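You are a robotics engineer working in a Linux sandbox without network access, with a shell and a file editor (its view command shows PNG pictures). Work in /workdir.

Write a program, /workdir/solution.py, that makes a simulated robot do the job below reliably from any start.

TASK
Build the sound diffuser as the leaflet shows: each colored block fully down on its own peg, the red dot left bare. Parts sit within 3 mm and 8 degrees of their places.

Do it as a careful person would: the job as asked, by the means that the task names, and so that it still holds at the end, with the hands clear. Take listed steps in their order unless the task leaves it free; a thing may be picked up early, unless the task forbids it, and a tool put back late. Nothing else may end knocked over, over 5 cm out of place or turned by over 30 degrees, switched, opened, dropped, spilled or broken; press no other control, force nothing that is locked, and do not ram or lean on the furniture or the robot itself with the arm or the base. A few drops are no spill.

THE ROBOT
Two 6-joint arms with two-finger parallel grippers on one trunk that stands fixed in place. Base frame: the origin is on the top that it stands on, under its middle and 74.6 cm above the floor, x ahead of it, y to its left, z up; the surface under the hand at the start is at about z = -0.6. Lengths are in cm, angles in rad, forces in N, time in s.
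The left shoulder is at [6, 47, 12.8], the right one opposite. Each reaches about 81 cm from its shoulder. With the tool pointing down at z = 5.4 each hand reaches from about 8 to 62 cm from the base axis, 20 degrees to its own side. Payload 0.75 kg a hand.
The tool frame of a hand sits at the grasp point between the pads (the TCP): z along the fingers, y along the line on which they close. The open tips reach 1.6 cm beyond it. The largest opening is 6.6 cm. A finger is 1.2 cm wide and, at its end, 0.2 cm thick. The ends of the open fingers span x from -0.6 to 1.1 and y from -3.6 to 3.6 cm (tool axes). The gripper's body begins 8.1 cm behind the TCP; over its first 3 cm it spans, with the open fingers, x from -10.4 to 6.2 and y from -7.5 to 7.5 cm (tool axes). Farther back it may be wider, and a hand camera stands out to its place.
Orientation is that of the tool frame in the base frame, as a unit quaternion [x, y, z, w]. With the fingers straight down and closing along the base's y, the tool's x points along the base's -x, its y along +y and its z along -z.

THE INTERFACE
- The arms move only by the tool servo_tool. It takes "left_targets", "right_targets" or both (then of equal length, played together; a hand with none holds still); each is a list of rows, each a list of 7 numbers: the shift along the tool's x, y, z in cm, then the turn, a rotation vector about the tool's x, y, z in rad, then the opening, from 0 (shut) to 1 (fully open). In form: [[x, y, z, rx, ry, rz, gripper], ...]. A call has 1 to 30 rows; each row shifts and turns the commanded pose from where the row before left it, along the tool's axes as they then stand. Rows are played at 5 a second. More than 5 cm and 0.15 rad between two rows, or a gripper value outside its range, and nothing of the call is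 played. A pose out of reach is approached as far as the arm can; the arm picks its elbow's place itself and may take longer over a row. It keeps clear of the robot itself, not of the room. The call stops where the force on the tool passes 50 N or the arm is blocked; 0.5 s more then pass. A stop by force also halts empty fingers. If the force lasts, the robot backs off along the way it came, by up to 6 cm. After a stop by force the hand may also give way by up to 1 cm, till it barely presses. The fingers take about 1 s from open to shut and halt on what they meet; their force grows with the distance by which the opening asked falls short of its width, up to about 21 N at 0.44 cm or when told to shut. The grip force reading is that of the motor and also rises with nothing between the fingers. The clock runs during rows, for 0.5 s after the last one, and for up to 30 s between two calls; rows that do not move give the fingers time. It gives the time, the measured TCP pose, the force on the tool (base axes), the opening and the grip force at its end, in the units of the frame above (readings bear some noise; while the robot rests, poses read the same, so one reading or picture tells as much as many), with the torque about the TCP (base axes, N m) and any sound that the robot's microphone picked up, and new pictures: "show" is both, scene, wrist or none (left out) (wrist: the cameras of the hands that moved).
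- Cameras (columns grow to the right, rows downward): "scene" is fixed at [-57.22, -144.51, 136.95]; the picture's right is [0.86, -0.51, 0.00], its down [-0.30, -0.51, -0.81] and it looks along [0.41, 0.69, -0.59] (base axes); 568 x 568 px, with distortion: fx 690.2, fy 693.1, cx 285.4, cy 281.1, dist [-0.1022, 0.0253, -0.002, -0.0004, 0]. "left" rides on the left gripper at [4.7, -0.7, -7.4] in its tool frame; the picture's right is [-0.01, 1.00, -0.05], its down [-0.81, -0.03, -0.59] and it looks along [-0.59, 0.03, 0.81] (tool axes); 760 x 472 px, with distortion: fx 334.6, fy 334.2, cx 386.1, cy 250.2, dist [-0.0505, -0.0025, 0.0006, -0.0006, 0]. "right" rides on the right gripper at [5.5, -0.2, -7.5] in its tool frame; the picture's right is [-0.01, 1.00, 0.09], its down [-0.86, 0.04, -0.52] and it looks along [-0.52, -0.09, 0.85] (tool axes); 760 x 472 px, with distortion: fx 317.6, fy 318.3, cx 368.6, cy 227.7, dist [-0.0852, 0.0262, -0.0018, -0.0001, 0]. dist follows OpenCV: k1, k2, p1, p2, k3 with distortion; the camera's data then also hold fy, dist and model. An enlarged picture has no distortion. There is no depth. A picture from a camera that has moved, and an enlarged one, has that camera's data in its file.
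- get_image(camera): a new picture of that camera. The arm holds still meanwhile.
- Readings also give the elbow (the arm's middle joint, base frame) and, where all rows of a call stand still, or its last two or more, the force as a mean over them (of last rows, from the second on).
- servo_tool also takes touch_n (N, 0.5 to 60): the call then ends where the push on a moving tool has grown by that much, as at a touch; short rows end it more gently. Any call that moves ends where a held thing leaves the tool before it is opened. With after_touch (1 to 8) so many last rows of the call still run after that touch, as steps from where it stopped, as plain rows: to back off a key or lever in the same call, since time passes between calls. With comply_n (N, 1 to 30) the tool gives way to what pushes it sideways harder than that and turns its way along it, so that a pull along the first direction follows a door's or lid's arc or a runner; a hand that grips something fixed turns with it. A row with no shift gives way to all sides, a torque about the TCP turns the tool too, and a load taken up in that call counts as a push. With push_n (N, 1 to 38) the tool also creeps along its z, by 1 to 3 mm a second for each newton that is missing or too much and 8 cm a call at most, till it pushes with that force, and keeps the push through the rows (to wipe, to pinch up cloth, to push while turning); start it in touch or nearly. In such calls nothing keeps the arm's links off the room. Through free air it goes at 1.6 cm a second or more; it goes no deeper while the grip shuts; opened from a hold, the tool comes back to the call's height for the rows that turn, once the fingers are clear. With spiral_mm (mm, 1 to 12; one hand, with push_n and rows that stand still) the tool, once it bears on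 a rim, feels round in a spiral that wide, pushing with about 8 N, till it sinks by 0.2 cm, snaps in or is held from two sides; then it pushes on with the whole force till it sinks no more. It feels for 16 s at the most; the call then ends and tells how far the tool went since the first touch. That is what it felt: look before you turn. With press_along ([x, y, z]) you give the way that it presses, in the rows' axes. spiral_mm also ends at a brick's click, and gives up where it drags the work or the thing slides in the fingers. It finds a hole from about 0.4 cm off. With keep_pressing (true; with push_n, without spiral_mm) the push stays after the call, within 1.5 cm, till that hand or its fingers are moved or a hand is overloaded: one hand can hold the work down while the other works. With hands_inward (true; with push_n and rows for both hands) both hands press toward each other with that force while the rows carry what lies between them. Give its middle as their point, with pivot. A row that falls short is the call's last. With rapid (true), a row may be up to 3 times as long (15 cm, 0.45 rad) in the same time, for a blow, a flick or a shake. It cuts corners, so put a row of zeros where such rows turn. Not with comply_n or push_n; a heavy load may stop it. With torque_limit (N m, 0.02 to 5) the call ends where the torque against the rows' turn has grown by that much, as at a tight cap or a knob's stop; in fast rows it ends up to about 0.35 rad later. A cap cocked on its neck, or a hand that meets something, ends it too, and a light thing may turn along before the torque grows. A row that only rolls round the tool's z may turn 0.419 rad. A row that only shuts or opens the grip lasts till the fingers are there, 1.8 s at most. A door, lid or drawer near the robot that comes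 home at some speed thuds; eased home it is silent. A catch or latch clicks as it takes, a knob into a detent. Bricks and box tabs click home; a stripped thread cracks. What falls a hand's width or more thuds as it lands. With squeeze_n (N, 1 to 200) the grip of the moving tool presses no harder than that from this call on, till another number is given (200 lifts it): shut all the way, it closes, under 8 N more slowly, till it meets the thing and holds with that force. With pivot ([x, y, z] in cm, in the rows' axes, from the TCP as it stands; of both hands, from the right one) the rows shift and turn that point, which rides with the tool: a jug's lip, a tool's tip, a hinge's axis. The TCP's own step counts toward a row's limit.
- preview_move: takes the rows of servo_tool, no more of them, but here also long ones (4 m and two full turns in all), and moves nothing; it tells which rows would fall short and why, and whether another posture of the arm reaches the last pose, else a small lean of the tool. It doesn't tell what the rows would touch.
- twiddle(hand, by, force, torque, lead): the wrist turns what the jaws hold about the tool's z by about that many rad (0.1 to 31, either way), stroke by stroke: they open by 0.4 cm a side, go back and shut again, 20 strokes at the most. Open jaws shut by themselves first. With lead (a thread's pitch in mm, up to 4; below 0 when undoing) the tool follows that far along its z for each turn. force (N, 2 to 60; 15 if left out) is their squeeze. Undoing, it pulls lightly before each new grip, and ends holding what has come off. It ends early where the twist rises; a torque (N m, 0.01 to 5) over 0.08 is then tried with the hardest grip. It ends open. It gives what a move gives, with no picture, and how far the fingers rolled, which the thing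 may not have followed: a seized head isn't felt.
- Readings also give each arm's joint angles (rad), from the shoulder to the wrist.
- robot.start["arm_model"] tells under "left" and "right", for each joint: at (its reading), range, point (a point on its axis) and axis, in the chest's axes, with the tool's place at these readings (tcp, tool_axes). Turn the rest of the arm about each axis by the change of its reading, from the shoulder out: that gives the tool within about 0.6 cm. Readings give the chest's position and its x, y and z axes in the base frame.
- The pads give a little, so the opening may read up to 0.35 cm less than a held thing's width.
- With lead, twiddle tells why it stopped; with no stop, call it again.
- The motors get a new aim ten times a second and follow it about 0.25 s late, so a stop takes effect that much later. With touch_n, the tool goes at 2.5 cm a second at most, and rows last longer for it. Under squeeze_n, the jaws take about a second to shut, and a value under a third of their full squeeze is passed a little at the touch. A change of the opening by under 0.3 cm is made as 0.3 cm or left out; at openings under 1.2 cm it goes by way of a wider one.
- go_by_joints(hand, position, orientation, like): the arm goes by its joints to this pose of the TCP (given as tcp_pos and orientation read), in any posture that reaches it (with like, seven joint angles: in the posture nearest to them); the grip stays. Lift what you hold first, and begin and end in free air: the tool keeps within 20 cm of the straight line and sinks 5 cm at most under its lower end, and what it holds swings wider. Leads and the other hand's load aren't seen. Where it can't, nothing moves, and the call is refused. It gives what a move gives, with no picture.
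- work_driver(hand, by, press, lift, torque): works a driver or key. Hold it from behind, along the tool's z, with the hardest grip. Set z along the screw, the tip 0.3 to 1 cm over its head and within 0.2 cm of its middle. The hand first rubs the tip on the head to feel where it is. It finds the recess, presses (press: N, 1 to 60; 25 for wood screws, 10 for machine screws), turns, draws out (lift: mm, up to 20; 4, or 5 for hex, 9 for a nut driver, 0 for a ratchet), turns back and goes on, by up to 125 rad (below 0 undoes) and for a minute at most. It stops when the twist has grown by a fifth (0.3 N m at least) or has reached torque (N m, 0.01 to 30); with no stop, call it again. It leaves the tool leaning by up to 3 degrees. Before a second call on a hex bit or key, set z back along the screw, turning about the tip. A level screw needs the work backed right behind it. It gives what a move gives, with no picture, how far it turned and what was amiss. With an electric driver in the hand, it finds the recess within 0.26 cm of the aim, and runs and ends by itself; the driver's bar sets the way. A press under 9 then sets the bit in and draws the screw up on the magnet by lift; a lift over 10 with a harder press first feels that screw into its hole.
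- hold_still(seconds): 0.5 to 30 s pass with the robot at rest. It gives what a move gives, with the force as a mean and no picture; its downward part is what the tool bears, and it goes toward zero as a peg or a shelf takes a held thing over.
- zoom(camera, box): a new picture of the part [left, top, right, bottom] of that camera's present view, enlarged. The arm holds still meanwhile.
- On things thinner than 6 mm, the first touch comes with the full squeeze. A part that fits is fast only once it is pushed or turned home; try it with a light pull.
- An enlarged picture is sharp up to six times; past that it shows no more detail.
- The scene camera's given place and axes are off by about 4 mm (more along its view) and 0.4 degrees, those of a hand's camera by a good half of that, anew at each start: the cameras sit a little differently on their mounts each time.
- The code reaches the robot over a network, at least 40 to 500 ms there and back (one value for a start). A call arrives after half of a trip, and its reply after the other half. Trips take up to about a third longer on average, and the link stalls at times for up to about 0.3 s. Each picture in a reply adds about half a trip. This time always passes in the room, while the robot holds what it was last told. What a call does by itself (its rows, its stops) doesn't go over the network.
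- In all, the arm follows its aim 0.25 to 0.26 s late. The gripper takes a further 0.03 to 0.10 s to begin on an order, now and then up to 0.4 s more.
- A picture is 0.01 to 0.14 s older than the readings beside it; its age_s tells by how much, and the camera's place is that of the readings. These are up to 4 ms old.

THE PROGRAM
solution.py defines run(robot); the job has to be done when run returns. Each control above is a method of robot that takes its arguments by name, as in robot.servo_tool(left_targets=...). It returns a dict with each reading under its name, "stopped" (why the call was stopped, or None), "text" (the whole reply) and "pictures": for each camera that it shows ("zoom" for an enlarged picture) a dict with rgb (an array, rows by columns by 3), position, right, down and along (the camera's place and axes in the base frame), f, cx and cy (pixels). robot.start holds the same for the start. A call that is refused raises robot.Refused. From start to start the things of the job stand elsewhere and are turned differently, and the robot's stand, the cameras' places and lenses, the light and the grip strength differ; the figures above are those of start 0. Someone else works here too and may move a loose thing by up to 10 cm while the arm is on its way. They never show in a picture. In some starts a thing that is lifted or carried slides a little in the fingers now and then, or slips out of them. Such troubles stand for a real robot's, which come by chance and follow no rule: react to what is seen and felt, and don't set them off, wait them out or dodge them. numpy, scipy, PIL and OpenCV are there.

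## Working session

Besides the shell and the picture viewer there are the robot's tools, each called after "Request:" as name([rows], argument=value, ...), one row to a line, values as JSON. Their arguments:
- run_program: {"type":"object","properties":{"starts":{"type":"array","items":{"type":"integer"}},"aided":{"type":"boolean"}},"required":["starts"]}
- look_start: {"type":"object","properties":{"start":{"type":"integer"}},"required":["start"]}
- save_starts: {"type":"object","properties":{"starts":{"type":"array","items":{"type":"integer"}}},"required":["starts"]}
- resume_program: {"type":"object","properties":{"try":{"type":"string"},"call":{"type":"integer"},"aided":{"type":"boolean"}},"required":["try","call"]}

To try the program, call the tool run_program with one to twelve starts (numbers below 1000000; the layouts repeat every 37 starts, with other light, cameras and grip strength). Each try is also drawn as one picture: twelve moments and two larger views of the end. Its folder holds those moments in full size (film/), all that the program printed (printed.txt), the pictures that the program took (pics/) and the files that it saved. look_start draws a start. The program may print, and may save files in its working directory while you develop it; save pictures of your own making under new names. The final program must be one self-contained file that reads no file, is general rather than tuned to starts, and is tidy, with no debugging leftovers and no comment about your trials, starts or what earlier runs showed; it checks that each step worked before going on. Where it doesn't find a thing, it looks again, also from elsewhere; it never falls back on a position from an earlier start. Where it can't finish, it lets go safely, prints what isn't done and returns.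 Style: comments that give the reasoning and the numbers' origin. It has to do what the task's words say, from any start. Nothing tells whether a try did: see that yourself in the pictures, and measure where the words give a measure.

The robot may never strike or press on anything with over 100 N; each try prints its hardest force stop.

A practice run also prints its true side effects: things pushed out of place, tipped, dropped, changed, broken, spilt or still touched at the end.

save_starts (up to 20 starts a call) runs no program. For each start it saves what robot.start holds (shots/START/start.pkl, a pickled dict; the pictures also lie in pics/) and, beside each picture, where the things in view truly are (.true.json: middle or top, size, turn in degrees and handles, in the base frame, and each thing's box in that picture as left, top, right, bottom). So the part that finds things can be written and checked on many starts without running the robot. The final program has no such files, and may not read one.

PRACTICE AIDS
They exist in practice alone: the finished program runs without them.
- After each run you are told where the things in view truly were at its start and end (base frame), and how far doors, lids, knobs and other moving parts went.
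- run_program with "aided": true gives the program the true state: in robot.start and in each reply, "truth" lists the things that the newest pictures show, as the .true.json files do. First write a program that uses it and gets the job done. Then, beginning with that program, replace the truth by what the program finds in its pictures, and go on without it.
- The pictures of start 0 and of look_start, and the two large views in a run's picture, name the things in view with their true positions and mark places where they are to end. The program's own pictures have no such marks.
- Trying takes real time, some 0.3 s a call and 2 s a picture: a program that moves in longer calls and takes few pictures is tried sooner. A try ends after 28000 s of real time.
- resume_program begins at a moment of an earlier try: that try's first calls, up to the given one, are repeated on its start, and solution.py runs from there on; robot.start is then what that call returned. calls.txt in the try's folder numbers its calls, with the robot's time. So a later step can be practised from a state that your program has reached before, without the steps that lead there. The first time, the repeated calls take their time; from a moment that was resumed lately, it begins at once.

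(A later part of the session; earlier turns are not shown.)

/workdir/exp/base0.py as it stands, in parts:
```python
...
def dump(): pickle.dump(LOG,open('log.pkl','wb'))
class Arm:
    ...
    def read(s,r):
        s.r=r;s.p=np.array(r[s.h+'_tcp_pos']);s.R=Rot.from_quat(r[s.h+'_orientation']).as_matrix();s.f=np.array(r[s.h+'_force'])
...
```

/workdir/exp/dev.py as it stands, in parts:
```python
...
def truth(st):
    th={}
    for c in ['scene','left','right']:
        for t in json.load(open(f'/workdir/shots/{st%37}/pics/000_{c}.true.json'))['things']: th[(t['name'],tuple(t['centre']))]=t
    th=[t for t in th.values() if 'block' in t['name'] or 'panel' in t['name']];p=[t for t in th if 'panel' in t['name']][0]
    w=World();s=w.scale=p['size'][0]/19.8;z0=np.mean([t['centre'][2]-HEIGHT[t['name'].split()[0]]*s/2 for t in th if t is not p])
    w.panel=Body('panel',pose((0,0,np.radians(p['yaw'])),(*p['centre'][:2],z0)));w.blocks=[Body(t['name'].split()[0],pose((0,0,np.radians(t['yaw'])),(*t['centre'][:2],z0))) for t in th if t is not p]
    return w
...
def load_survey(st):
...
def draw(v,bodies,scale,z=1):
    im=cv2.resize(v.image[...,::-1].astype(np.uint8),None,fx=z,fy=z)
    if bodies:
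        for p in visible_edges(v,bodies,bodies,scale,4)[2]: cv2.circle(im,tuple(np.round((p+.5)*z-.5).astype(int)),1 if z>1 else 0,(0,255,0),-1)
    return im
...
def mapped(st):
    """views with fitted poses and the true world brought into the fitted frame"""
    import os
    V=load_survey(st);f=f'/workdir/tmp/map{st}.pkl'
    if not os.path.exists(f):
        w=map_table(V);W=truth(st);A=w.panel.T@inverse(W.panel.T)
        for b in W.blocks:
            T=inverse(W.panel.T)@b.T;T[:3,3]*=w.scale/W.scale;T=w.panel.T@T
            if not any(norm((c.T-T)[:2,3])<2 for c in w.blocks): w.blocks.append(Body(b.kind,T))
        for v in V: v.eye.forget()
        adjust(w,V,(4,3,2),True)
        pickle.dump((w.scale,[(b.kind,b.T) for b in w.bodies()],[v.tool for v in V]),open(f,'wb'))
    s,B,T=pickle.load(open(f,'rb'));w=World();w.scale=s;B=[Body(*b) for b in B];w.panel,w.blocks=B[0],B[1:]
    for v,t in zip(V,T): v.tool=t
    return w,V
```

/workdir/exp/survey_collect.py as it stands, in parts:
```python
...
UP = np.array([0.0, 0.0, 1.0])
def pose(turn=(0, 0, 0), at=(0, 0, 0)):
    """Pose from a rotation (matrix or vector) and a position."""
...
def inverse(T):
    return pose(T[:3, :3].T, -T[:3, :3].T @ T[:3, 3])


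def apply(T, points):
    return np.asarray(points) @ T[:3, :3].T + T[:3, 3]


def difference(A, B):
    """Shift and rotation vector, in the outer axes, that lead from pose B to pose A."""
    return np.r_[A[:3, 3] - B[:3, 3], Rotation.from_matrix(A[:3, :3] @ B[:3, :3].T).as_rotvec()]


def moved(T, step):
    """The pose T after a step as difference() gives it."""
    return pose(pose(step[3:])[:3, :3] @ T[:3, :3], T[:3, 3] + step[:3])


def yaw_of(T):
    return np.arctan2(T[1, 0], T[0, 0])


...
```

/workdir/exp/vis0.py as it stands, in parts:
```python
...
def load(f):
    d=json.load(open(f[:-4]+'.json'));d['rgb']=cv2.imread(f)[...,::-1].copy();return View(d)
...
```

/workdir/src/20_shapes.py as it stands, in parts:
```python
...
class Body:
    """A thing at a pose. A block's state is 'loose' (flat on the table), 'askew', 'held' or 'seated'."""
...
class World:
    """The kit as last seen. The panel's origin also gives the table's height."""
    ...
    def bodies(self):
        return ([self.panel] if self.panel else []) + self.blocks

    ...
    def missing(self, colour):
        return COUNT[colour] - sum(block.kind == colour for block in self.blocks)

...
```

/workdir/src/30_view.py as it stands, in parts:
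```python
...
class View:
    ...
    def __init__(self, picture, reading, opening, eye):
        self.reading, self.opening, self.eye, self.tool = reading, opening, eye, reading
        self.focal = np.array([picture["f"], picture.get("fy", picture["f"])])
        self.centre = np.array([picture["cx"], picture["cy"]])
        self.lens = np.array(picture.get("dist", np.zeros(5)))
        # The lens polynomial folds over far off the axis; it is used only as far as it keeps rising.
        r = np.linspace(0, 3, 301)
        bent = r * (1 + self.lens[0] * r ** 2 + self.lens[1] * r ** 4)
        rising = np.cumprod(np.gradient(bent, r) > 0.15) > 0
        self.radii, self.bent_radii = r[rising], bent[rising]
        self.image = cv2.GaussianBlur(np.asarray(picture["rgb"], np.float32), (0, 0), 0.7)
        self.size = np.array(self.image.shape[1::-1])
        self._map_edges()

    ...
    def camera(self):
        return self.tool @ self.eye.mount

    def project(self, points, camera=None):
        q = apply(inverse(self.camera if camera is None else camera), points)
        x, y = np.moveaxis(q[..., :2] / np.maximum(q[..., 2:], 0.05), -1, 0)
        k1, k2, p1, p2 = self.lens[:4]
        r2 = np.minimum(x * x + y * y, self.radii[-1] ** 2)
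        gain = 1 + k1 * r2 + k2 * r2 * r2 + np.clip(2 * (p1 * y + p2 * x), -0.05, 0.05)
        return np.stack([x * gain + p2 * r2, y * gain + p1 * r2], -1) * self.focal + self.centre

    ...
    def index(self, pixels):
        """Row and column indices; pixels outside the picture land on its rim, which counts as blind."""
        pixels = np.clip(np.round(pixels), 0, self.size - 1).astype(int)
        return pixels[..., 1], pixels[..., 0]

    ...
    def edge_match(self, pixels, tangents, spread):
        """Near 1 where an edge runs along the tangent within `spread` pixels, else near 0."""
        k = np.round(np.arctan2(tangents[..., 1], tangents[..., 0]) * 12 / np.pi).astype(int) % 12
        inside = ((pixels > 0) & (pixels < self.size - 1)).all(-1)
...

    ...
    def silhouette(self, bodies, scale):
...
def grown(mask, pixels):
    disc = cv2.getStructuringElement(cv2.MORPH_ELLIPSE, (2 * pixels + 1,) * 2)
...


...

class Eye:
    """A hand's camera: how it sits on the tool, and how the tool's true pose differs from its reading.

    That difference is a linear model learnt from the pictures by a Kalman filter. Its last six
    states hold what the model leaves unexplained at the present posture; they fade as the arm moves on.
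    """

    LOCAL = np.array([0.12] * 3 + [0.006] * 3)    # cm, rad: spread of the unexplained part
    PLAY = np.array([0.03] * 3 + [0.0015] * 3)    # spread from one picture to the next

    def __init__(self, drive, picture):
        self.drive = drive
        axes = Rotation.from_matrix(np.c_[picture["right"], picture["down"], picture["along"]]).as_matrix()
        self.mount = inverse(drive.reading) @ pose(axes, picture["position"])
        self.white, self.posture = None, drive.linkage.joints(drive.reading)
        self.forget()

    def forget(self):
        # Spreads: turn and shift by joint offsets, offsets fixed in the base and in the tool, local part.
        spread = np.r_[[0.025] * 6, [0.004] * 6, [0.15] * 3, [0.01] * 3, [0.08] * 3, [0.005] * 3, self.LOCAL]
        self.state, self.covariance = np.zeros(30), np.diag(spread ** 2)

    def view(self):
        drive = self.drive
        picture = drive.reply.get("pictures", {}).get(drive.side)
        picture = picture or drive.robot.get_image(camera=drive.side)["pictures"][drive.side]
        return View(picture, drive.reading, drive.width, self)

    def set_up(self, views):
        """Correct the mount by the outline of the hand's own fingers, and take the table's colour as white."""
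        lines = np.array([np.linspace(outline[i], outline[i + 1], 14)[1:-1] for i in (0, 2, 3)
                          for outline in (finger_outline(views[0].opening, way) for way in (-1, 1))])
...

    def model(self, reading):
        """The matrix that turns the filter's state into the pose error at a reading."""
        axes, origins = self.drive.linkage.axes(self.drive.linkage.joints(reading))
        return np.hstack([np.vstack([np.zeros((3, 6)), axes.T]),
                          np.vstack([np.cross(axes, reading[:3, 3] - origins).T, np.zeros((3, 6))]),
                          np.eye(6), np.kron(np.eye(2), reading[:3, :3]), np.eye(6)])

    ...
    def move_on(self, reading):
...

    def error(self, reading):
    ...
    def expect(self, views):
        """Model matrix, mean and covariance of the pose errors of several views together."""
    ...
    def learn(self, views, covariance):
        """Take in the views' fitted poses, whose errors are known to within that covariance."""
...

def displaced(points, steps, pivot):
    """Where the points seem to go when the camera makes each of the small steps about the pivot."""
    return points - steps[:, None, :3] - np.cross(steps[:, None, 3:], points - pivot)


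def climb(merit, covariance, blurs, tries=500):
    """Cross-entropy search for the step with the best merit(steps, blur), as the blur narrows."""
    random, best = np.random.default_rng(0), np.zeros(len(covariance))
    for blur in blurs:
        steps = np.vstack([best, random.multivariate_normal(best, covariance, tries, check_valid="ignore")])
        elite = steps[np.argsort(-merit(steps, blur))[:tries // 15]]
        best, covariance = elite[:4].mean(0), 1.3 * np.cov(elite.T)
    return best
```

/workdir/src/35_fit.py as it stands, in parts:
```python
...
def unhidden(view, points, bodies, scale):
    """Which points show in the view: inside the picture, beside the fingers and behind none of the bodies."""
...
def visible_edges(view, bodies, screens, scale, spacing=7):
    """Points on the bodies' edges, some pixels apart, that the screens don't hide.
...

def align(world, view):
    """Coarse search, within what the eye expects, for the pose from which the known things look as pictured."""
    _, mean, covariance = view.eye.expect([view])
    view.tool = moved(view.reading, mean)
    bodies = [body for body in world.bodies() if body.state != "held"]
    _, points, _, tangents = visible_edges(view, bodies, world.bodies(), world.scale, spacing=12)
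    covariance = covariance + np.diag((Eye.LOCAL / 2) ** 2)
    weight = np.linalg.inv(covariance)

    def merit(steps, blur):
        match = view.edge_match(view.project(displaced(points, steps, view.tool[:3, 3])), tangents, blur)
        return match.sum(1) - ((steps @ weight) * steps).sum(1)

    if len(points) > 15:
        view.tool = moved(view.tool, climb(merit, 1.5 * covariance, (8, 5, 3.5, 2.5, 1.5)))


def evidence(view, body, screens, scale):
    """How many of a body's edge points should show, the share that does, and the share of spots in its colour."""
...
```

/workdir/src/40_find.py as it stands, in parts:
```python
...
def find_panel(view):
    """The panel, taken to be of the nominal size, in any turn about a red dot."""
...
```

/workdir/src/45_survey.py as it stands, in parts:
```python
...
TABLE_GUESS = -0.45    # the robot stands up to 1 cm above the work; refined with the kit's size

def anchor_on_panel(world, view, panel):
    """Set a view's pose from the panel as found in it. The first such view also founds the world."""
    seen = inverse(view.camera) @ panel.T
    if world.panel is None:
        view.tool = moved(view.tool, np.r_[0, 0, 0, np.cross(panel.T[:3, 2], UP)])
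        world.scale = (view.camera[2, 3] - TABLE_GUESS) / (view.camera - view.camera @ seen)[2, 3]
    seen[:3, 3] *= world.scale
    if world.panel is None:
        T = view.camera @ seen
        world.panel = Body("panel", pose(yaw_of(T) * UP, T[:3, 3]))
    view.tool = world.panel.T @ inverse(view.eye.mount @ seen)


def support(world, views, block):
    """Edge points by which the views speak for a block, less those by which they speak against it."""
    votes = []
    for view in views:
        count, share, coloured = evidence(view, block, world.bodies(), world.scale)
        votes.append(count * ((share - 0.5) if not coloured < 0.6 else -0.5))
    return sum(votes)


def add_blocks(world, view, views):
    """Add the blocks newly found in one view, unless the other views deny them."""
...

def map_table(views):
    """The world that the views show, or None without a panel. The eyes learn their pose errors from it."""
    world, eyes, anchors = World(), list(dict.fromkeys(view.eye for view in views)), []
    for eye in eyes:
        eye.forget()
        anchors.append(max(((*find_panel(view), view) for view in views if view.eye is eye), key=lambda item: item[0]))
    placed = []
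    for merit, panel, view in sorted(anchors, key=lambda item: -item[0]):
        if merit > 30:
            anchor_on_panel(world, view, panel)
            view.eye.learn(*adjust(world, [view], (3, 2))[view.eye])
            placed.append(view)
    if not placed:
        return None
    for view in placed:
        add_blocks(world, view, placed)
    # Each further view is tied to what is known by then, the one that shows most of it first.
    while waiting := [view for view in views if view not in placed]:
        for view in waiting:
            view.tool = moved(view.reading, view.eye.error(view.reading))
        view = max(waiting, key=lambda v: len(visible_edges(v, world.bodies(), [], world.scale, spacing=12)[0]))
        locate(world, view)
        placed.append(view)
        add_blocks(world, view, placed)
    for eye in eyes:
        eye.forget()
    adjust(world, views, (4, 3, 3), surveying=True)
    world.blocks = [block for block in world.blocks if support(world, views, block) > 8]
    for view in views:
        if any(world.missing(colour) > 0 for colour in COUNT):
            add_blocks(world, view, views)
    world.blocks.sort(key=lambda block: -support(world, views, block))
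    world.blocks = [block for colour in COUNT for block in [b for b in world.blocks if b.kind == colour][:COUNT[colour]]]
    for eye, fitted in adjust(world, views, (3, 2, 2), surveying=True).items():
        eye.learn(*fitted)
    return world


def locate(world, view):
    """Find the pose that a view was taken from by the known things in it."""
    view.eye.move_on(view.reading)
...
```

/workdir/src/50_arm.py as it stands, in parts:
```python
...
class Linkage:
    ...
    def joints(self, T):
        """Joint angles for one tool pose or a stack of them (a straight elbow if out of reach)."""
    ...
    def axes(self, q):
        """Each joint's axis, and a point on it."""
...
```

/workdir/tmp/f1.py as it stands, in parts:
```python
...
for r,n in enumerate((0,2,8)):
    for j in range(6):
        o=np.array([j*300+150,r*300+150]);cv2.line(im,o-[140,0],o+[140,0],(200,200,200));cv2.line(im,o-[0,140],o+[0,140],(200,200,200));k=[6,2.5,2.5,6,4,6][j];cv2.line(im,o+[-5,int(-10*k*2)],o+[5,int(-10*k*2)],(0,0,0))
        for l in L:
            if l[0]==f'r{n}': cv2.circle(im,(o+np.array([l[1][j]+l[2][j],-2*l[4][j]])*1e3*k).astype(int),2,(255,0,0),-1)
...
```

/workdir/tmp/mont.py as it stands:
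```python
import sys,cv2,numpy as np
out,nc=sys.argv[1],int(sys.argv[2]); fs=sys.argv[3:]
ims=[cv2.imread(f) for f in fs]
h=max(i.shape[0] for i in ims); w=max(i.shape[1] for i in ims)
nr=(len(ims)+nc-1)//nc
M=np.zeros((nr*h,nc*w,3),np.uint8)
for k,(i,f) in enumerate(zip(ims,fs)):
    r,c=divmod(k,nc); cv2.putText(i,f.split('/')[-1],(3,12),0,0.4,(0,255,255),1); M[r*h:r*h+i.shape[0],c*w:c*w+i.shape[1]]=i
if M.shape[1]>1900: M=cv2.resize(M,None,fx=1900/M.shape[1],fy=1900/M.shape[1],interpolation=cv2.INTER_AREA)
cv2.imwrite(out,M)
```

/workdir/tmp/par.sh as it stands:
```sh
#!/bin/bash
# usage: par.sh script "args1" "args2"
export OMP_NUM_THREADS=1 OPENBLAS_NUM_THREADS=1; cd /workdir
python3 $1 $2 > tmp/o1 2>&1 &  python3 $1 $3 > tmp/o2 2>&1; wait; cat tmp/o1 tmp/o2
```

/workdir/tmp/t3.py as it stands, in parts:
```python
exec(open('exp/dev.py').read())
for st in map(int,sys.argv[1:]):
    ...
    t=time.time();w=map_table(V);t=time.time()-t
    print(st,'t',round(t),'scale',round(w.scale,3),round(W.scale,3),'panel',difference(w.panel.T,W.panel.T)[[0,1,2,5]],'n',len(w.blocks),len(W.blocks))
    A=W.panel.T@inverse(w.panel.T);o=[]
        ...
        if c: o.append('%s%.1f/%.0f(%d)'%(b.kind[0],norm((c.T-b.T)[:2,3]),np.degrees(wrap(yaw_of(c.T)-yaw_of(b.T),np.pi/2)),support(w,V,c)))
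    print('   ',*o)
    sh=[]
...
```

```bash
cd /workdir && cat > tmp/t5.py <<'E'
exec(open('exp/dev.py').read())
_adj=adjust
def adjust(world,views,reaches,surveying=False):
    t0=[v.tool for v in views];ex=views[0].eye.expect(views[:1])
    r=_adj(world,views,reaches,surveying)
    if len(views)==1:
        v=views[0];e=np.array([evidence(v,b,world.bodies(),world.scale)[:2] for b in world.bodies()]);k=np.r_[1,1,1,57,57,57];d=difference(v.tool,v.reading)
        print(V.index(v),'n %d sh %.2f'%(e[:,0].sum(),e[:,0]@e[:,1]/max(1,e[:,0].sum())),'err',(d*k).round(1),'innov',((d-ex[1])*k).round(1),'chi %.1f'%np.sqrt((d-ex[1])@np.linalg.solve(ex[2],d-ex[1])),len(world.blocks),round(world.scale,3))
    return r
for st in map(int,sys.argv[1:]):
    V=load_survey(st);print([int(find_panel(v)[0]) for v in V]);w=map_table(V)
E
tmp/par.sh tmp/t5.py 17 6
```

```text
[0, 93, 0, 0, 53, 0, 0, 92, 0, 0, 0, 0, 0, 0, 84, 0, 0]
1 n 224 sh 0.91 err [ 0.   0.  -0.   0.8  0.   0. ] innov [ 0.   0.  -0.   0.8  0.   0. ] chi 0.5 0 1.071
14 n 192 sh 0.78 err [ 1.5 -0.8  0.5 -1.  -3.6  3.1] innov [ 1.5 -0.8  0.5 -1.  -3.6  3.1] chi 6.8 0 1.071
7 n 422 sh 0.33 err [-0.5  0.1  0.2  2.9  1.4  1.3] innov [-0.5  0.1  0.3  2.4  1.8  1.2] chi 5.0 5 1.071
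6 n 370 sh 0.34 err [-0.8  0.   0.2  1.2  2.   0.5] innov [-0.4  0.   0.  -0.5  1.1 -0.2] chi 4.0 8 1.071
4 n 357 sh 0.15 err [-0.8  0.1  0.2  1.1  2.2  0.8] innov [-0.2 -0.  -0.  -0.   0.3  0.3] chi 2.2 9 1.071
5 n 338 sh 0.27 err [-0.5 -0.2  0.3  0.6  0.6  1. ] innov [ 0.1 -0.4  0.1 -2.  -0.8  0.1] chi 5.6 9 1.071
8 n 328 sh 0.37 err [-0.9  0.3  0.3  3.1  2.2  0. ] innov [-0.3  0.5  0.1  2.4  1.1 -0.8] chi 8.2 9 1.071
0 n 303 sh 0.23 err [-0.7  0.4  0.2  2.9  1.5  0.2] innov [ 0.1  0.3  0.   0.4 -0.3 -0.2] chi 2.5 9 1.071
2 n 313 sh 0.17 err [-0.6 -0.   0.3  0.1  1.7 -0.6] innov [-0.1 -0.3  0.1 -1.1  0.2 -0.9] chi 4.0 9 1.071
13 n 286 sh 0.29 err [ 1.5 -0.7  0.4 -1.  -2.9  3. ] innov [ 0.1 -0.2  0.  -0.9  0.6 -0.1] chi 2.7 9 1.071
16 n 277 sh 0.67 err [ 1.4 -0.7  0.8 -0.6 -3.6  2.6] innov [ 0.2  0.1  0.1  0.5 -0.7 -0.5] chi 2.1 9 1.071
3 n 226 sh 0.43 err [-0.7 -0.4  0.3 -1.5  1.2 -0.3] innov [-0.2 -0.4  0.1 -1.5  0.4 -0. ] chi 6.0 9 1.071
15 n 255 sh 0.53 err [ 1.5 -0.6  0.8 -0.7 -3.3  2.5] innov [ 0.1  0.1  0.1  0.1 -0.   0.2] chi 1.4 9 1.071
12 n 324 sh 0.36 err [ 1.4 -0.6  0.4 -1.5 -3.2  2.6] innov [ 0.1 -0.3 -0.1 -1.   0.2 -0.6] chi 3.8 9 1.071
9 n 224 sh 0.60 err [ 1.5 -0.7  0.9 -0.1 -3.6  2. ] innov [ 0.2  0.3  0.2  1.2 -0.6 -0.4] chi 4.7 9 1.071
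11 n 240 sh 0.42 err [ 1.5 -0.6  0.6 -1.3 -3.4  2.4] innov [ 0.  -0.1 -0.  -0.6  0.1 -0. ] chi 2.1 9 1.071
10 n 188 sh 0.57 err [ 1.6 -0.7  0.8 -0.4 -3.1  1.9] innov [ 0.1  0.1  0.1  0.9  0.1 -0.1] chi 3.5 9 1.071
[0, 0, 0, 83, 81, 68, 0, 75, 109, 108, 60, 63, 70, 72, 98, 91, 128]
16 n 268 sh 0.98 err [-0.   0.   0.  -0.6  0.5  0. ] innov [-0.   0.   0.  -0.6  0.5  0. ] chi 0.3 0 0.955
8 n 279 sh 0.91 err [ 1.1 -0.7  0.3  3.6 -6.  -1. ] innov [ 1.1 -0.7  0.3  3.6 -6.  -1. ] chi 7.3 0 0.955
14 n 316 sh 0.89 err [ 0.1  0.3  0.3  2.6 -0.8  1. ] innov [ 0.1  0.3  0.3  3.1 -1.3  0.8] chi 4.5 3 0.955
5 n 386 sh 0.85 err [ 1.3 -0.3  0.3  1.2 -6.6 -1.7] innov [ 0.8  0.3  0.1  1.6 -0.3 -0.1] chi 4.8 9 0.955
7 n 461 sh 0.92 err [ 1.3 -0.6  0.6  2.2 -5.8 -1.8] innov [ 0.1 -0.3  0.2 -0.5  0.6 -0. ] chi 3.9 12 0.955
3 n 430 sh 0.81 err [ 1.7 -0.5  0.1  3.  -6.4 -1.1] innov [ 0.5  0.2 -0.3  1.5 -0.5  0.5] chi 6.3 12 0.955
15 n 434 sh 0.91 err [-0.   0.1  0.2  0.8  0.4  1.9] innov [-0.  -0.   0.   0.1  0.3  0.8] chi 1.9 13 0.955
9 n 415 sh 0.96 err [-0.2 -0.   0.   0.1  1.1  1.8] innov [-0.2 -0.1 -0.1 -0.2  0.3  0.4] chi 3.0 13 0.955
4 n 483 sh 0.86 err [ 1.9 -0.4  0.1  3.9 -6.2 -1.5] innov [ 0.5 -0.  -0.1  0.3 -0.  -0.2] chi 3.6 13 0.955
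10 n 393 sh 0.92 err [-0.2 -0.   0.   1.4  0.8  2.1] innov [-0.1  0.  -0.  -0.   0.   0.1] chi 1.3 13 0.955
6 n 385 sh 0.85 err [ 1.7 -0.5  0.   3.8 -5.3 -1.3] innov [-0.  -0.2 -0.1 -0.3  0.3 -0.1] chi 2.4 13 0.955
13 n 392 sh 0.96 err [ 0.2  0.4  0.2  4.2 -0.1  0.8] innov [ 0.3  0.3  0.1  0.4 -0.1 -0.1] chi 2.9 13 0.955
11 n 428 sh 0.92 err [-0.3  0.5  0.   2.3  1.2  1.9] innov [-0.3  0.3 -0.1  0.3  0.3  0.4] chi 3.6 14 0.955
12 n 347 sh 0.85 err [-0.2  0.7  0.   3.6  1.6  1.3] innov [ 0.   0.3 -0.1  0.1  0.2 -0.1] chi 2.9 14 0.955
1 n 280 sh 0.78 err [ 1.9 -0.3  0.1  6.2 -2.7 -1.3] innov [ 0.3 -0.1 -0.   0.9 -0.1  0.2] chi 3.3 14 0.955
2 n 192 sh 0.80 err [ 2.  -0.3  0.2  4.6 -6.2 -1.4] innov [ 0.4  0.2  0.1 -0.1 -0.7  0.3] chi 3.7 14 0.955
0 n 134 sh 0.81 err [ 1.7 -0.4  0.3  4.9 -3.  -1. ] innov [ 0.  -0.1 -0.  -0.1  0.3  0.1] chi 1.2 14 0.955
```

```bash
cd /workdir && python3 - <<'E'
p='src/45_survey.py';s=open(p).read()
a=s.index('def anchor_on_panel');b=s.index('def support')
s=s[:a]+'''def found_world(views):
    """A world with the panel alone, and the views that show it, with their poses set by it."""
    sightings = []
    for view in views:
        view.tool = view.reading
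        merit, panel = find_panel(view)
        if merit > 30:
            sightings.append((view, inverse(view.camera) @ panel.T, panel.T))
    # The leaflet pictures the panel too; the real one is that on which most views agree.
    sightings = max(([other for other in sightings if norm(difference(other[2], T) * (1, 1, 1, 15, 15, 15)) < 8]
                     for _, _, T in sightings), key=len, default=[])
    if not sightings:
        return None, []
    world, T = World(), sightings[0][2]
    world.panel = Body("panel", pose(yaw_of(T) * UP, (*T[:2, 3], TABLE_GUESS)))
    world.scale = np.median([(view.camera[2, 3] - TABLE_GUESS) / inverse(seen)[2, 3] for view, seen, _ in sightings])
    for view, seen, _ in sightings:
        view.tool = world.panel.T @ inverse(view.eye.mount @ pose(seen[:3, :3], seen[:3, 3] * world.scale))
    return world, [view for view, _, _ in sightings]


def refit(world, views):
    """Fit everything to all the views at once, and let the eyes learn their pose errors afresh from that."""
    for view in views:
        view.eye.forget()
    for eye, fitted in adjust(world, views, (4, 3, 3, 2), surveying=True).items():
        eye.learn(*fitted)


'''+s[b:]
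a=s.index('def map_table')
s=s[:a]+'''def map_table(views):
    """The world that the views show (None without a panel), and the views that could be tied to it."""
    world, placed = found_world(views)
    if not placed:
        return None, []
    refit(world, placed)
    for view in placed:
        add_blocks(world, view, placed)
    refit(world, placed)
    # Each further view is tied to what is known by then, the one that shows most of it first.
    waiting = [view for view in views if view not in placed]
    while waiting:
        view = max(waiting, key=lambda v: len(visible_edges(v, world.bodies(), [], world.scale, spacing=12)[0]))
        waiting.remove(view)
        if locate(world, view):
            placed.append(view)
            add_blocks(world, view, placed)
    refit(world, placed)
    world.blocks = [block for block in world.blocks if support(world, placed, block) > 8]
    for view in placed:
        if any(world.missing(colour) > 0 for colour in COUNT):
            add_blocks(world, view, placed)
    world.blocks.sort(key=lambda block: -support(world, placed, block))
    world.blocks = [block for colour in COUNT for block in [b for b in world.blocks if b.kind == colour][:COUNT[colour]]]
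    refit(world, placed)
    return world, placed


def agreement(world, view):
    """How many of the known things' edge points a view should show, and the share that it does."""
    bodies = [body for body in world.bodies() if body.state != "held"]
    _, _, pixels, tangents = visible_edges(view, bodies, world.bodies(), world.scale)
    return len(pixels), (view.edge_match(pixels, tangents, 1.5) > 0.5).sum() / max(len(pixels), 1)


def locate(world, view):
    """Find the pose that a view was taken from by the known things in it. Returns whether they fitted."""
    view.eye.move_on(view.reading)
    places, trials = [body.T for body in world.bodies()], []

    def restore(tool, poses):
        view.tool = tool
        for body, T in zip(world.bodies(), poses):
            body.T = T

    for doubt in (1.2, 2, 3):
        align(world, view, doubt)
        fitted = adjust(world, [view], (4, 3, 2))[view.eye]
        count, share = agreement(world, view)
        trials.append((share * (count >= 25), view.tool, [body.T for body in world.bodies()], fitted))
        restore(moved(view.reading, view.eye.error(view.reading)), places)
        if share > 0.75 or count < 25:
            break
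    share, tool, poses, fitted = max(trials, key=lambda trial: trial[0])
    if share > 0.55:
        restore(tool, poses)
        view.eye.learn(*fitted)
    return share > 0.55
'''
open(p,'w').write(s)
p='src/35_fit.py';s=open(p).read()
s=s.replace("def align(world, view):","def align(world, view, doubt):").replace("covariance = covariance + np.diag((Eye.LOCAL / 2) ** 2)","covariance = doubt ** 2 * (covariance + np.diag((Eye.LOCAL / 2) ** 2))").replace("climb(merit, 1.5 * covariance,","climb(merit, covariance,")
s=s.replace('"""Coarse search, within what the eye expects, for the pose from which the known things look as pictured."""','"""Coarse search, `doubt` times as wide as the eye expects, for the pose that the known things were seen from."""')
open(p,'w').write(s)
for p in('tmp/t3.py','tmp/t5.py'):
    s=open(p).read().replace("w=map_table(V)","w,V=map_table(V)").replace("'n',len(w.blocks),len(W.blocks))","'n',len(w.blocks),len(V))");open(p,'w').write(s)
s=open('exp/dev.py').read()
a=s.index("        w=map_table(V)");b=s.index("        pickle.dump((w.scale")
s=s[:a]+"        w,_=map_table(V)\n"+s[b:];open('exp/dev.py','w').write(s)
s=open('tmp/t3.py').read()
s=s.replace("w,V=map_table(V)","V0=V;w,V=map_table(V);pickle.dump((w.scale,[(b.kind,b.T) for b in w.bodies()],[v.tool for v in V0]),open(f'tmp/map{st}.pkl','wb'));pickle.dump([(v.eye.drive.side,v.reading,v.tool,v.eye.drive.linkage,agreement(w,v)) for v in V0],open(f'tmp/err{st}.pkl','wb'))")
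s=s.replace("    print('   ',*o)","    print('   ',*[x for x in o if float(x[1:4])>.45],[round(agreement(w,v)[1],2).item() for v in V])")
open('tmp/t3.py','w').write(s)
E
tmp/par.sh tmp/t3.py "1 4 5 6 8" "9 17 18 21 33"
```

```text
1 t 9 scale 0.93 0.939 panel [-0.22  0.29  0.09 -0.  ] n 15 17
    c0.5/0(66) c0.5/-0(104) o0.5/-0(185) o0.5/-0(96) b0.5/0(203) b0.5/0(126) [0.9, 0.88, 0.93, 0.91, 0.94, 0.94, 0.94, 0.91, 0.93, 0.92, 0.94, 0.87, 0.93, 0.98, 0.96, 0.96, 0.96]
   
4 t 13 scale 1.007 1.005 panel [-0.03 -0.18 -0.41  0.01] n 15 17
    [0.89, 0.89, 0.89, 0.87, 0.88, 0.94, 0.93, 0.88, 0.85, 0.89, 0.91, 0.92, 0.96, 0.9, 0.93, 0.73, 0.76]
    16=119:0.79
5 t 10 scale 0.993 0.995 panel [ 0.34 -0.17 -0.12  0.  ] n 15 17
    b0.5/0(126) [0.88, 0.89, 0.93, 0.89, 0.88, 0.9, 0.89, 0.9, 0.93, 0.93, 0.93, 0.88, 0.92, 0.96, 0.95, 0.95, 0.95]
   
6 t 13 scale 0.966 0.97 panel [-0.09  0.18 -0.04  0.01] n 15 17
    [0.92, 0.9, 0.92, 0.93, 0.9, 0.94, 0.93, 0.91, 0.91, 0.93, 0.96, 0.95, 0.95, 0.89, 0.89, 0.86, 0.88]
   
8 t 13 scale 1.06 1.061 panel [-0.07 -0.07 -0.15  0.01] n 15 17
    [0.89, 0.92, 0.91, 0.92, 0.92, 0.9, 0.85, 0.8, 0.87, 0.86, 0.88, 0.9, 0.95, 0.93, 0.85, 0.88, 0.85]
    7=281:0.79
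9 t 11 scale 1.072 1.076 panel [-0.17  0.14 -0.2  -0.  ] n 15 17
    [0.82, 0.88, 0.93, 0.95, 0.95, 0.91, 0.91, 0.87, 0.91, 0.93, 0.96, 0.89, 0.94, 0.88, 0.89, 0.88, 0.98]
   
17 t 10 scale 1.062 1.066 panel [-0.22  0.13 -0.17 -0.01] n 15 17
    [0.92, 0.88, 0.89, 0.92, 0.89, 0.9, 0.95, 0.94, 0.91, 0.85, 0.95, 0.92, 0.88, 0.9, 0.94, 0.84, 0.97]
   
18 t 13 scale 0.925 0.924 panel [-0.17  0.1  -0.23 -0.01] n 15 17
    [0.91, 0.91, 0.9, 0.9, 0.92, 0.91, 0.89, 0.94, 0.93, 0.88, 0.85, 0.94, 0.93, 0.95, 0.95, 0.93, 0.93]
   
21 t 12 scale 1.046 1.051 panel [ 0.13 -0.11 -0.17 -0.  ] n 15 17
    [0.91, 0.88, 0.91, 0.92, 0.94, 0.93, 0.97, 0.92, 0.91, 0.89, 0.89, 0.94, 0.95, 0.9, 0.94, 0.96, 0.93]
   
33 t 13 scale 1.041 1.045 panel [ 0.13 -0.11 -0.09 -0.01] n 15 17
    [0.94, 0.9, 0.93, 0.94, 0.95, 0.91, 0.93, 0.94, 0.9, 0.93, 0.89, 0.93, 0.93, 0.9, 0.95, 0.94, 0.96]
   
```

```bash
cd /workdir && cat > tmp/h1.py <<'E'
exec(open('exp/dev.py').read())
from scipy.optimize import minimize
G=[]
for st in (1,4,5,6,8,9,17,18,21,33):
    E=pickle.load(open(f'tmp/err{st}.pkl','rb'))
    for h in('left','right'):
        e=[x for x in E if x[0]==h];lk=e[0][3]
        q=np.array([lk.joints(x[1]) for x in e]);hd=np.sign(np.diff(np.vstack([lk.joints(pose(np.diag([-1.,1,-1]),(30,52 if h=='left' else -52,28))),q]),axis=0))
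        ok=[i for i,x in enumerate(e) if x[4][0]>200];e=[e[i] for i in ok];q=q[ok];hd=hd[ok]
        y=np.concatenate([difference(x[2],x[1]) for x in e]);n=len(e)
        J=[];
        for x,qq in zip(e,q):
            a,o=lk.axes(qq);J.append(np.vstack([np.cross(a,x[1][:3,3]-o).T,a.T]))
        J=np.array(J);P=np.r_[1,1,1,0,0,0][:,None];K={}
        def lin(F): F=np.array(F).reshape(6*n,-1);return F@F.T
        def loc(F,C): return lin(F)*np.kron(C,np.ones((6,6)))
        I=np.tile(np.eye(6),(n,1,1));TT=np.array([np.kron(np.eye(2),x[1][:3,:3]) for x in e]);D=norm(q[:,None]-q,axis=2)
        K['jrot']=lin(J*(1-P));K['jpos']=lin(J*P);K['jboth']=lin(J)
        K['bpos']=lin(I*P);K['brot']=lin(I*(1-P));K['tpos']=lin(TT*P);K['trot']=lin(TT*(1-P))
        K['lpos']=loc(I*P,np.exp(-D/1.5));K['lrot']=loc(I*(1-P),np.exp(-D/1.5));K['wpos']=loc(I*P,np.eye(n));K['wrot']=loc(I*(1-P),np.eye(n))
        K['gainrot']=lin(J*(1-P)*(q-q.mean(0))[:,None]);K['gainboth']=lin(J*(q-q.mean(0))[:,None]);K['lashrot']=lin(J*(1-P)*hd[:,None]);K['lashboth']=lin(J*hd[:,None])
        tq=-J[:,2,:]/30;K['sagrot']=lin(J*(1-P)*tq[:,None]);K['sagboth']=lin(J*tq[:,None]);K['gsign']=lin(J*np.tanh(tq*30)[:,None])
        X=np.array([x[1][:3,3] for x in e]);DX=norm(X[:,None]-X,axis=2)
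        K['xrot']=loc(I*(1-P),np.exp(-(DX/30)**2));K['xpos']=loc(I*P,np.exp(-(DX/30)**2))
        G.append((y,K))
names=list(G[0][1]);G=[(y,np.array([K[k] for k in names])) for y,K in G]
def f(x):
    s=np.exp(2*x);L=0;g=0*x
    for y,K in G:
        C=np.tensordot(s,K,1);Ci=np.linalg.inv(C);a=Ci@y;L+=.5*y@a+.5*np.linalg.slogdet(C)[1];g+=s*np.tensordot(K,Ci-np.outer(a,a),2)
    return L,g
x0=np.log([.1 if k in('bpos','tpos','lpos','wpos','xpos') else .004 for k in names])
r=minimize(f,x0,jac=True,method='L-BFGS-B');print(r.fun,{k:round(float(v),4) for k,v in zip(names,np.exp(r.x))})
E
OMP_NUM_THREADS=1 python3 tmp/h1.py
```

```text
-3804.938863594796 {'jrot': 0.0026, 'jpos': 0.0, 'jboth': 0.0234, 'bpos': 0.175, 'brot': 0.0033, 'tpos': 0.0469, 'trot': 0.0023, 'lpos': 0.0001, 'lrot': 0.0008, 'wpos': 0.0207, 'wrot': 0.0009, 'gainrot': 0.0, 'gainboth': 0.0, 'lashrot': 0.0002, 'lashboth': 0.0, 'sagrot': 0.0, 'sagboth': 0.0, 'gsign': 0.0, 'xrot': 0.0, 'xpos': 0.068}
```

```bash
cd /workdir && python3 - <<'E'
s=open('tmp/h1.py').read()
s=s.replace("        G.append((y,K))","""        for j in range(6):
            m=np.eye(6)[j];K['jb%d'%j]=lin(J*m);K['jr%d'%j]=lin(J*(1-P)*m);K['lash%d'%j]=lin(J*m*hd[:,None]);K['sag%d'%j]=lin(J*m*tq[:,None]);K['gs%d'%j]=lin(J*m*np.tanh(tq*30)[:,None]);K['w%d'%j]=loc(J*m,np.eye(n))
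        G.append((y,K))""").replace("np.exp(r.x))}","np.exp(r.x)) if v>1e-4}")
open('tmp/h1.py','w').write(s)
E
OMP_NUM_THREADS=1 python3 tmp/h1.py; cat > tmp/h2.py <<'E'
exec(open('exp/dev.py').read())
for st in (6,17):
  for x in pickle.load(open(f'tmp/err{st}.pkl','rb'))[:9]: print(x[3].joints(x[1]),difference(x[2],x[1])*np.r_[1,1,1,57,57,57])
E
python3 tmp/h2.py
```

```text
-3877.0583512294947 {'bpos': 0.1591, 'brot': 0.0029, 'tpos': 0.0452, 'trot': 0.0019, 'lpos': 0.0006, 'lrot': 0.002, 'wpos': 0.02, 'lashrot': 0.0002, 'xpos': 0.0648, 'jb0': 0.0094, 'sag0': 0.004, 'gs0': 0.004, 'jb1': 0.0015, 'gs1': 0.0015, 'w1': 0.0002, 'jb2': 0.0034, 'gs2': 0.0034, 'jb3': 0.0322, 'jr3': 0.0037, 'sag3': 0.0026, 'jb4': 0.0152, 'jr4': 0.0063, 'jb5': 0.0301, 'jr5': 0.0301, 'sag5': 0.004, 'gs5': 0.004}
[-0.34  0.13  1.16  0.13  1.67 -0.03] [ 0.09  0.33  0.29  5.62 -2.22  1.27]
[-0.26  0.07  1.27  0.02  1.92 -0.  ] [ 0.11  0.45  0.14  6.37 -1.87  0.78]
[-0.84 -0.08  1.45  0.12  2.1   1.21] [ 0.65  0.05  0.22  4.59 -5.17  0.59]
[-1.29  0.15  1.17 -0.06  1.93  1.27] [ 0.8  -0.39 -0.22  2.43 -5.96  0.95]
[-1.04  0.13  1.23 -0.05  2.    0.01] [ 0.71 -0.15 -0.15  3.56 -5.62  0.74]
[-1.44  0.43  0.85  0.28  1.87  1.27] [ 0.41 -0.48  0.37  0.92 -6.09  1.08]
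[-0.91  0.43  0.84  0.06  2.03  0.01] [ 0.42 -0.12 -0.    3.85 -5.04  1.29]
[-1.14  0.43  0.87  0.36  1.72  1.24] [ 0.3  -0.35  0.58  2.53 -5.51  1.07]
[-0.75  0.54  0.63  0.21  1.94  0.03] [ 0.17 -0.    0.22  4.11 -4.05  1.92]
[-0.33  0.14  1.16  0.12  1.67 -0.02] [-0.06  0.35  0.07  2.82 -0.11 -5.25]
[-0.25  0.07  1.27  0.02  1.92  0.  ] [-0.06  0.34  0.01  1.17 -0.2  -5.41]
[-0.85 -0.08  1.46  0.12  2.1   1.21] [ 0.14  0.24  0.01  0.64  0.5  -5.  ]
[-1.28  0.15  1.17 -0.07  1.94  1.28] [ 0.19  0.1  -0.07  0.39 -1.1  -5.36]
[-1.04  0.13  1.22 -0.05  2.    0.01] [ 0.19  0.2  -0.08  0.07 -0.63 -5.42]
[-1.44  0.44  0.85  0.28  1.87  1.27] [ 0.08  0.04  0.15  1.8  -1.21 -5.11]
[-0.92  0.42  0.84  0.06  2.02  0.  ] [ 0.08  0.21 -0.01  0.78 -0.5  -5.28]
[-1.14  0.44  0.86  0.36  1.73  1.24] [-0.04  0.08  0.24  2.82 -1.08 -5.01]
[-0.75  0.55  0.62  0.21  1.94  0.04] [-0.09  0.16  0.1   1.89 -0.56 -5.07]
```

```bash
cd /workdir && python3 - <<'E'
p='src/30_view.py';s=open(p).read()
a=s.index('class Eye:');b=s.index('    def view(self):')
s=s[:a]+'''class Eye:
    """A hand's camera: how it sits on the tool, and how the tool's true pose differs from its reading.

    A Kalman filter learns that difference from the pictures. Most of it is an offset in each joint.
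    The last six states hold what is left at the present posture; they fade as the arm moves on.
    """

    # Spreads in cm and rad: joint offsets, offsets fixed in the base and in the tool, and the local rest.
    LOCAL = np.array([0.07] * 3 + [0.0025] * 3)
    SPREAD = np.r_[0.012, 0.005, 0.007, 0.04, 0.025, 0.05, [0.18] * 3, [0.003] * 3, [0.07] * 3, [0.004] * 3, LOCAL]
    PLAY = np.array([0.025] * 3 + [0.001] * 3)    # from one picture to the next

    def __init__(self, drive, picture):
        self.drive = drive
        axes = Rotation.from_matrix(np.c_[picture["right"], picture["down"], picture["along"]]).as_matrix()
        self.mount = inverse(drive.reading) @ pose(axes, picture["position"])
        self.white, self.posture = None, drive.linkage.joints(drive.reading)
        self.offsets = np.zeros(6)                # the joint offsets about which the model is linear
        self.forget()

    def forget(self):
        self.state, self.covariance = np.zeros(24), np.diag(self.SPREAD ** 2)

'''+s[b:]
a=s.index('    def model(self, reading):');b=s.index('def displaced')
s=s[:a]+'''    def _model(self, reading):
        """Matrix and constant that turn the filter's state into the pose error at a reading."""
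        linkage = self.drive.linkage
        q = linkage.joints(reading)
        (axes, origins), tool = linkage.axes(q + self.offsets), linkage.tool(q + self.offsets)
        joints = np.vstack([np.cross(axes, tool[:3, 3] - origins).T, axes.T])
        return (np.hstack([joints, np.eye(6), np.kron(np.eye(2), tool[:3, :3]), np.eye(6)]),
                difference(tool, linkage.tool(q)) - joints @ self.offsets)

    def _kept(self, reading):
        return np.r_[np.ones(18), [np.exp(-norm(self.drive.linkage.joints(reading) - self.posture) / 1.5)] * 6]

    def move_on(self, reading):
        kept = self._kept(reading)
        self.state = self.state * kept
        self.covariance = self.covariance * np.outer(kept, kept) + np.diag((1 - kept ** 2) * self.SPREAD ** 2)
        self.posture = self.drive.linkage.joints(reading)

    def true_pose(self, reading):
        matrix, constant = self._model(reading)
        return moved(reading, matrix @ (self.state * self._kept(reading)) + constant)

    def reading_for(self, T):
        """What the motors read when the tool truly is at T."""
        reading = T
        for _ in range(4):
            reading = moved(reading, difference(T, self.true_pose(reading)))
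        return reading

    def expect(self, views):
        """Model matrix, mean and covariance of the pose errors of several views together."""
        matrix, constant = (np.concatenate(part) for part in zip(*(self._model(view.reading) for view in views)))
        own = np.tile(self.PLAY if len(views) == 1 else self.LOCAL, len(views))
        return matrix, matrix @ self.state + constant, matrix @ self.covariance @ matrix.T + np.diag(own ** 2)

    def learn(self, views, covariance):
        """Take in the views' fitted poses, whose errors are known to within that covariance."""
        matrix, mean, before = self.expect(views)
        gain = self.covariance @ matrix.T @ np.linalg.inv(before)
        self.state = self.state + gain @ (np.concatenate([difference(v.tool, v.reading) for v in views]) - mean)
        self.covariance = self.covariance - gain @ (before - covariance) @ gain.T
        self.covariance, self.offsets = (self.covariance + self.covariance.T) / 2, self.state[:6]


'''+s[b:]
s=s.replace("reading, opening, eye, reading\n","reading, opening, eye, eye.true_pose(reading)\n")
open(p,'w').write(s)
p='src/45_survey.py';s=open(p).read()
s=s.replace("moved(view.reading, view.eye.error(view.reading))","view.eye.true_pose(view.reading)")
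s+='''

def map_clutter(world, views):
    """Points, 1 cm apart, inside things that are not of the kit: those that no view shows to be free."""
    grid = np.mgrid[-4:78, -50:58, 1:26].reshape(3, -1).T + world.table * UP
    taken = np.zeros(len(grid))
    for view in views:
        kit = grown(view.silhouette(world.bodies(), world.scale), 4)
        # White things have the table's colour, but their edges give them away; the gaps between are closed.
        strange = (view.edges | ~view.classes[COLOURS.index("table")]) & ~kit & ~view.blind
        strange = grown(~grown(~grown(strange, 14), 14), 2)
        shown, at = unhidden(view, grid, world.blocks, world.scale), view.index(view.project(grid))
        keep = ~shown | strange[at] | (kit & ~view.classes[COLOURS.index("tinted")])[at]
        grid, taken = grid[keep], (taken + (shown & strange[at]))[keep]
    return grid[taken >= 2]
'''
open(p,'w').write(s)
E
cat > tmp/t6.py <<'E'
exec(open('exp/dev.py').read())
for st in map(int,sys.argv[1:]):
    V=load_survey(st);w,_=map_table(V);W=truth(st);pickle.dump((w.scale,[(b.kind,b.T) for b in w.bodies()],[v.tool for v in V]),open(f'tmp/map{st}.pkl','wb'))
    t=time.time();P=map_clutter(w,V);print(st,len(w.blocks),round(w.scale/W.scale,4),difference(w.panel.T,W.panel.T),len(P),round(time.time()-t,1))
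    H=np.zeros((82,108))
    np.maximum.at(H,(P[:,0].astype(int)+4,P[:,1].astype(int)+50),P[:,2]+1)
    im=cv2.resize(cv2.applyColorMap((H*9.5).astype(np.uint8),cv2.COLORMAP_JET),None,fx=4,fy=4,interpolation=0)
    for b in w.bodies():
        c=apply(b.T,(b.shape.boxes[0,0]+CORNERS[[0,2,6,4]]*b.shape.boxes[0,1])*w.scale);cv2.polylines(im,[((c[:,1::-1]+(50.5,4.5))*4).astype(np.int32)],True,(255,255,255))
    cv2.imwrite(f'tmp/c{st}.png',np.hstack([im,cv2.resize(draw(V[11],[],1),(528,328))]))
E
tmp/par.sh tmp/t6.py "1 4 5 6" "9 17 18 21"; python3 tmp/mont.py tmp/a.png 2 tmp/c{1,4,5,6,9,17,18,21}.png
```

```text
1 15 0.9949 [-0.16 -0.04 -0.18  0.    0.   -0.01] 64967 1.5
4 15 0.9984 [-0.19  0.05 -0.25  0.   -0.    0.01] 70672 1.5
5 15 0.9985 [ 0.52  0.06 -0.04  0.    0.    0.01] 56348 1.4
6 15 1.0027 [ 0.2   0.5  -0.26  0.    0.    0.01] 70136 1.6
9 15 0.9966 [-0.3  -0.03 -0.12  0.    0.   -0.01] 36877 1.3
17 15 0.999 [-0.19  0.02 -0.15  0.    0.   -0.01] 63441 1.5
18 15 1.0023 [-0.31 -0.29 -0.29  0.    0.   -0.01] 68737 1.5
21 15 0.9953 [ 0.22 -0.42 -0.11  0.    0.   -0.01] 52641 1.4
```

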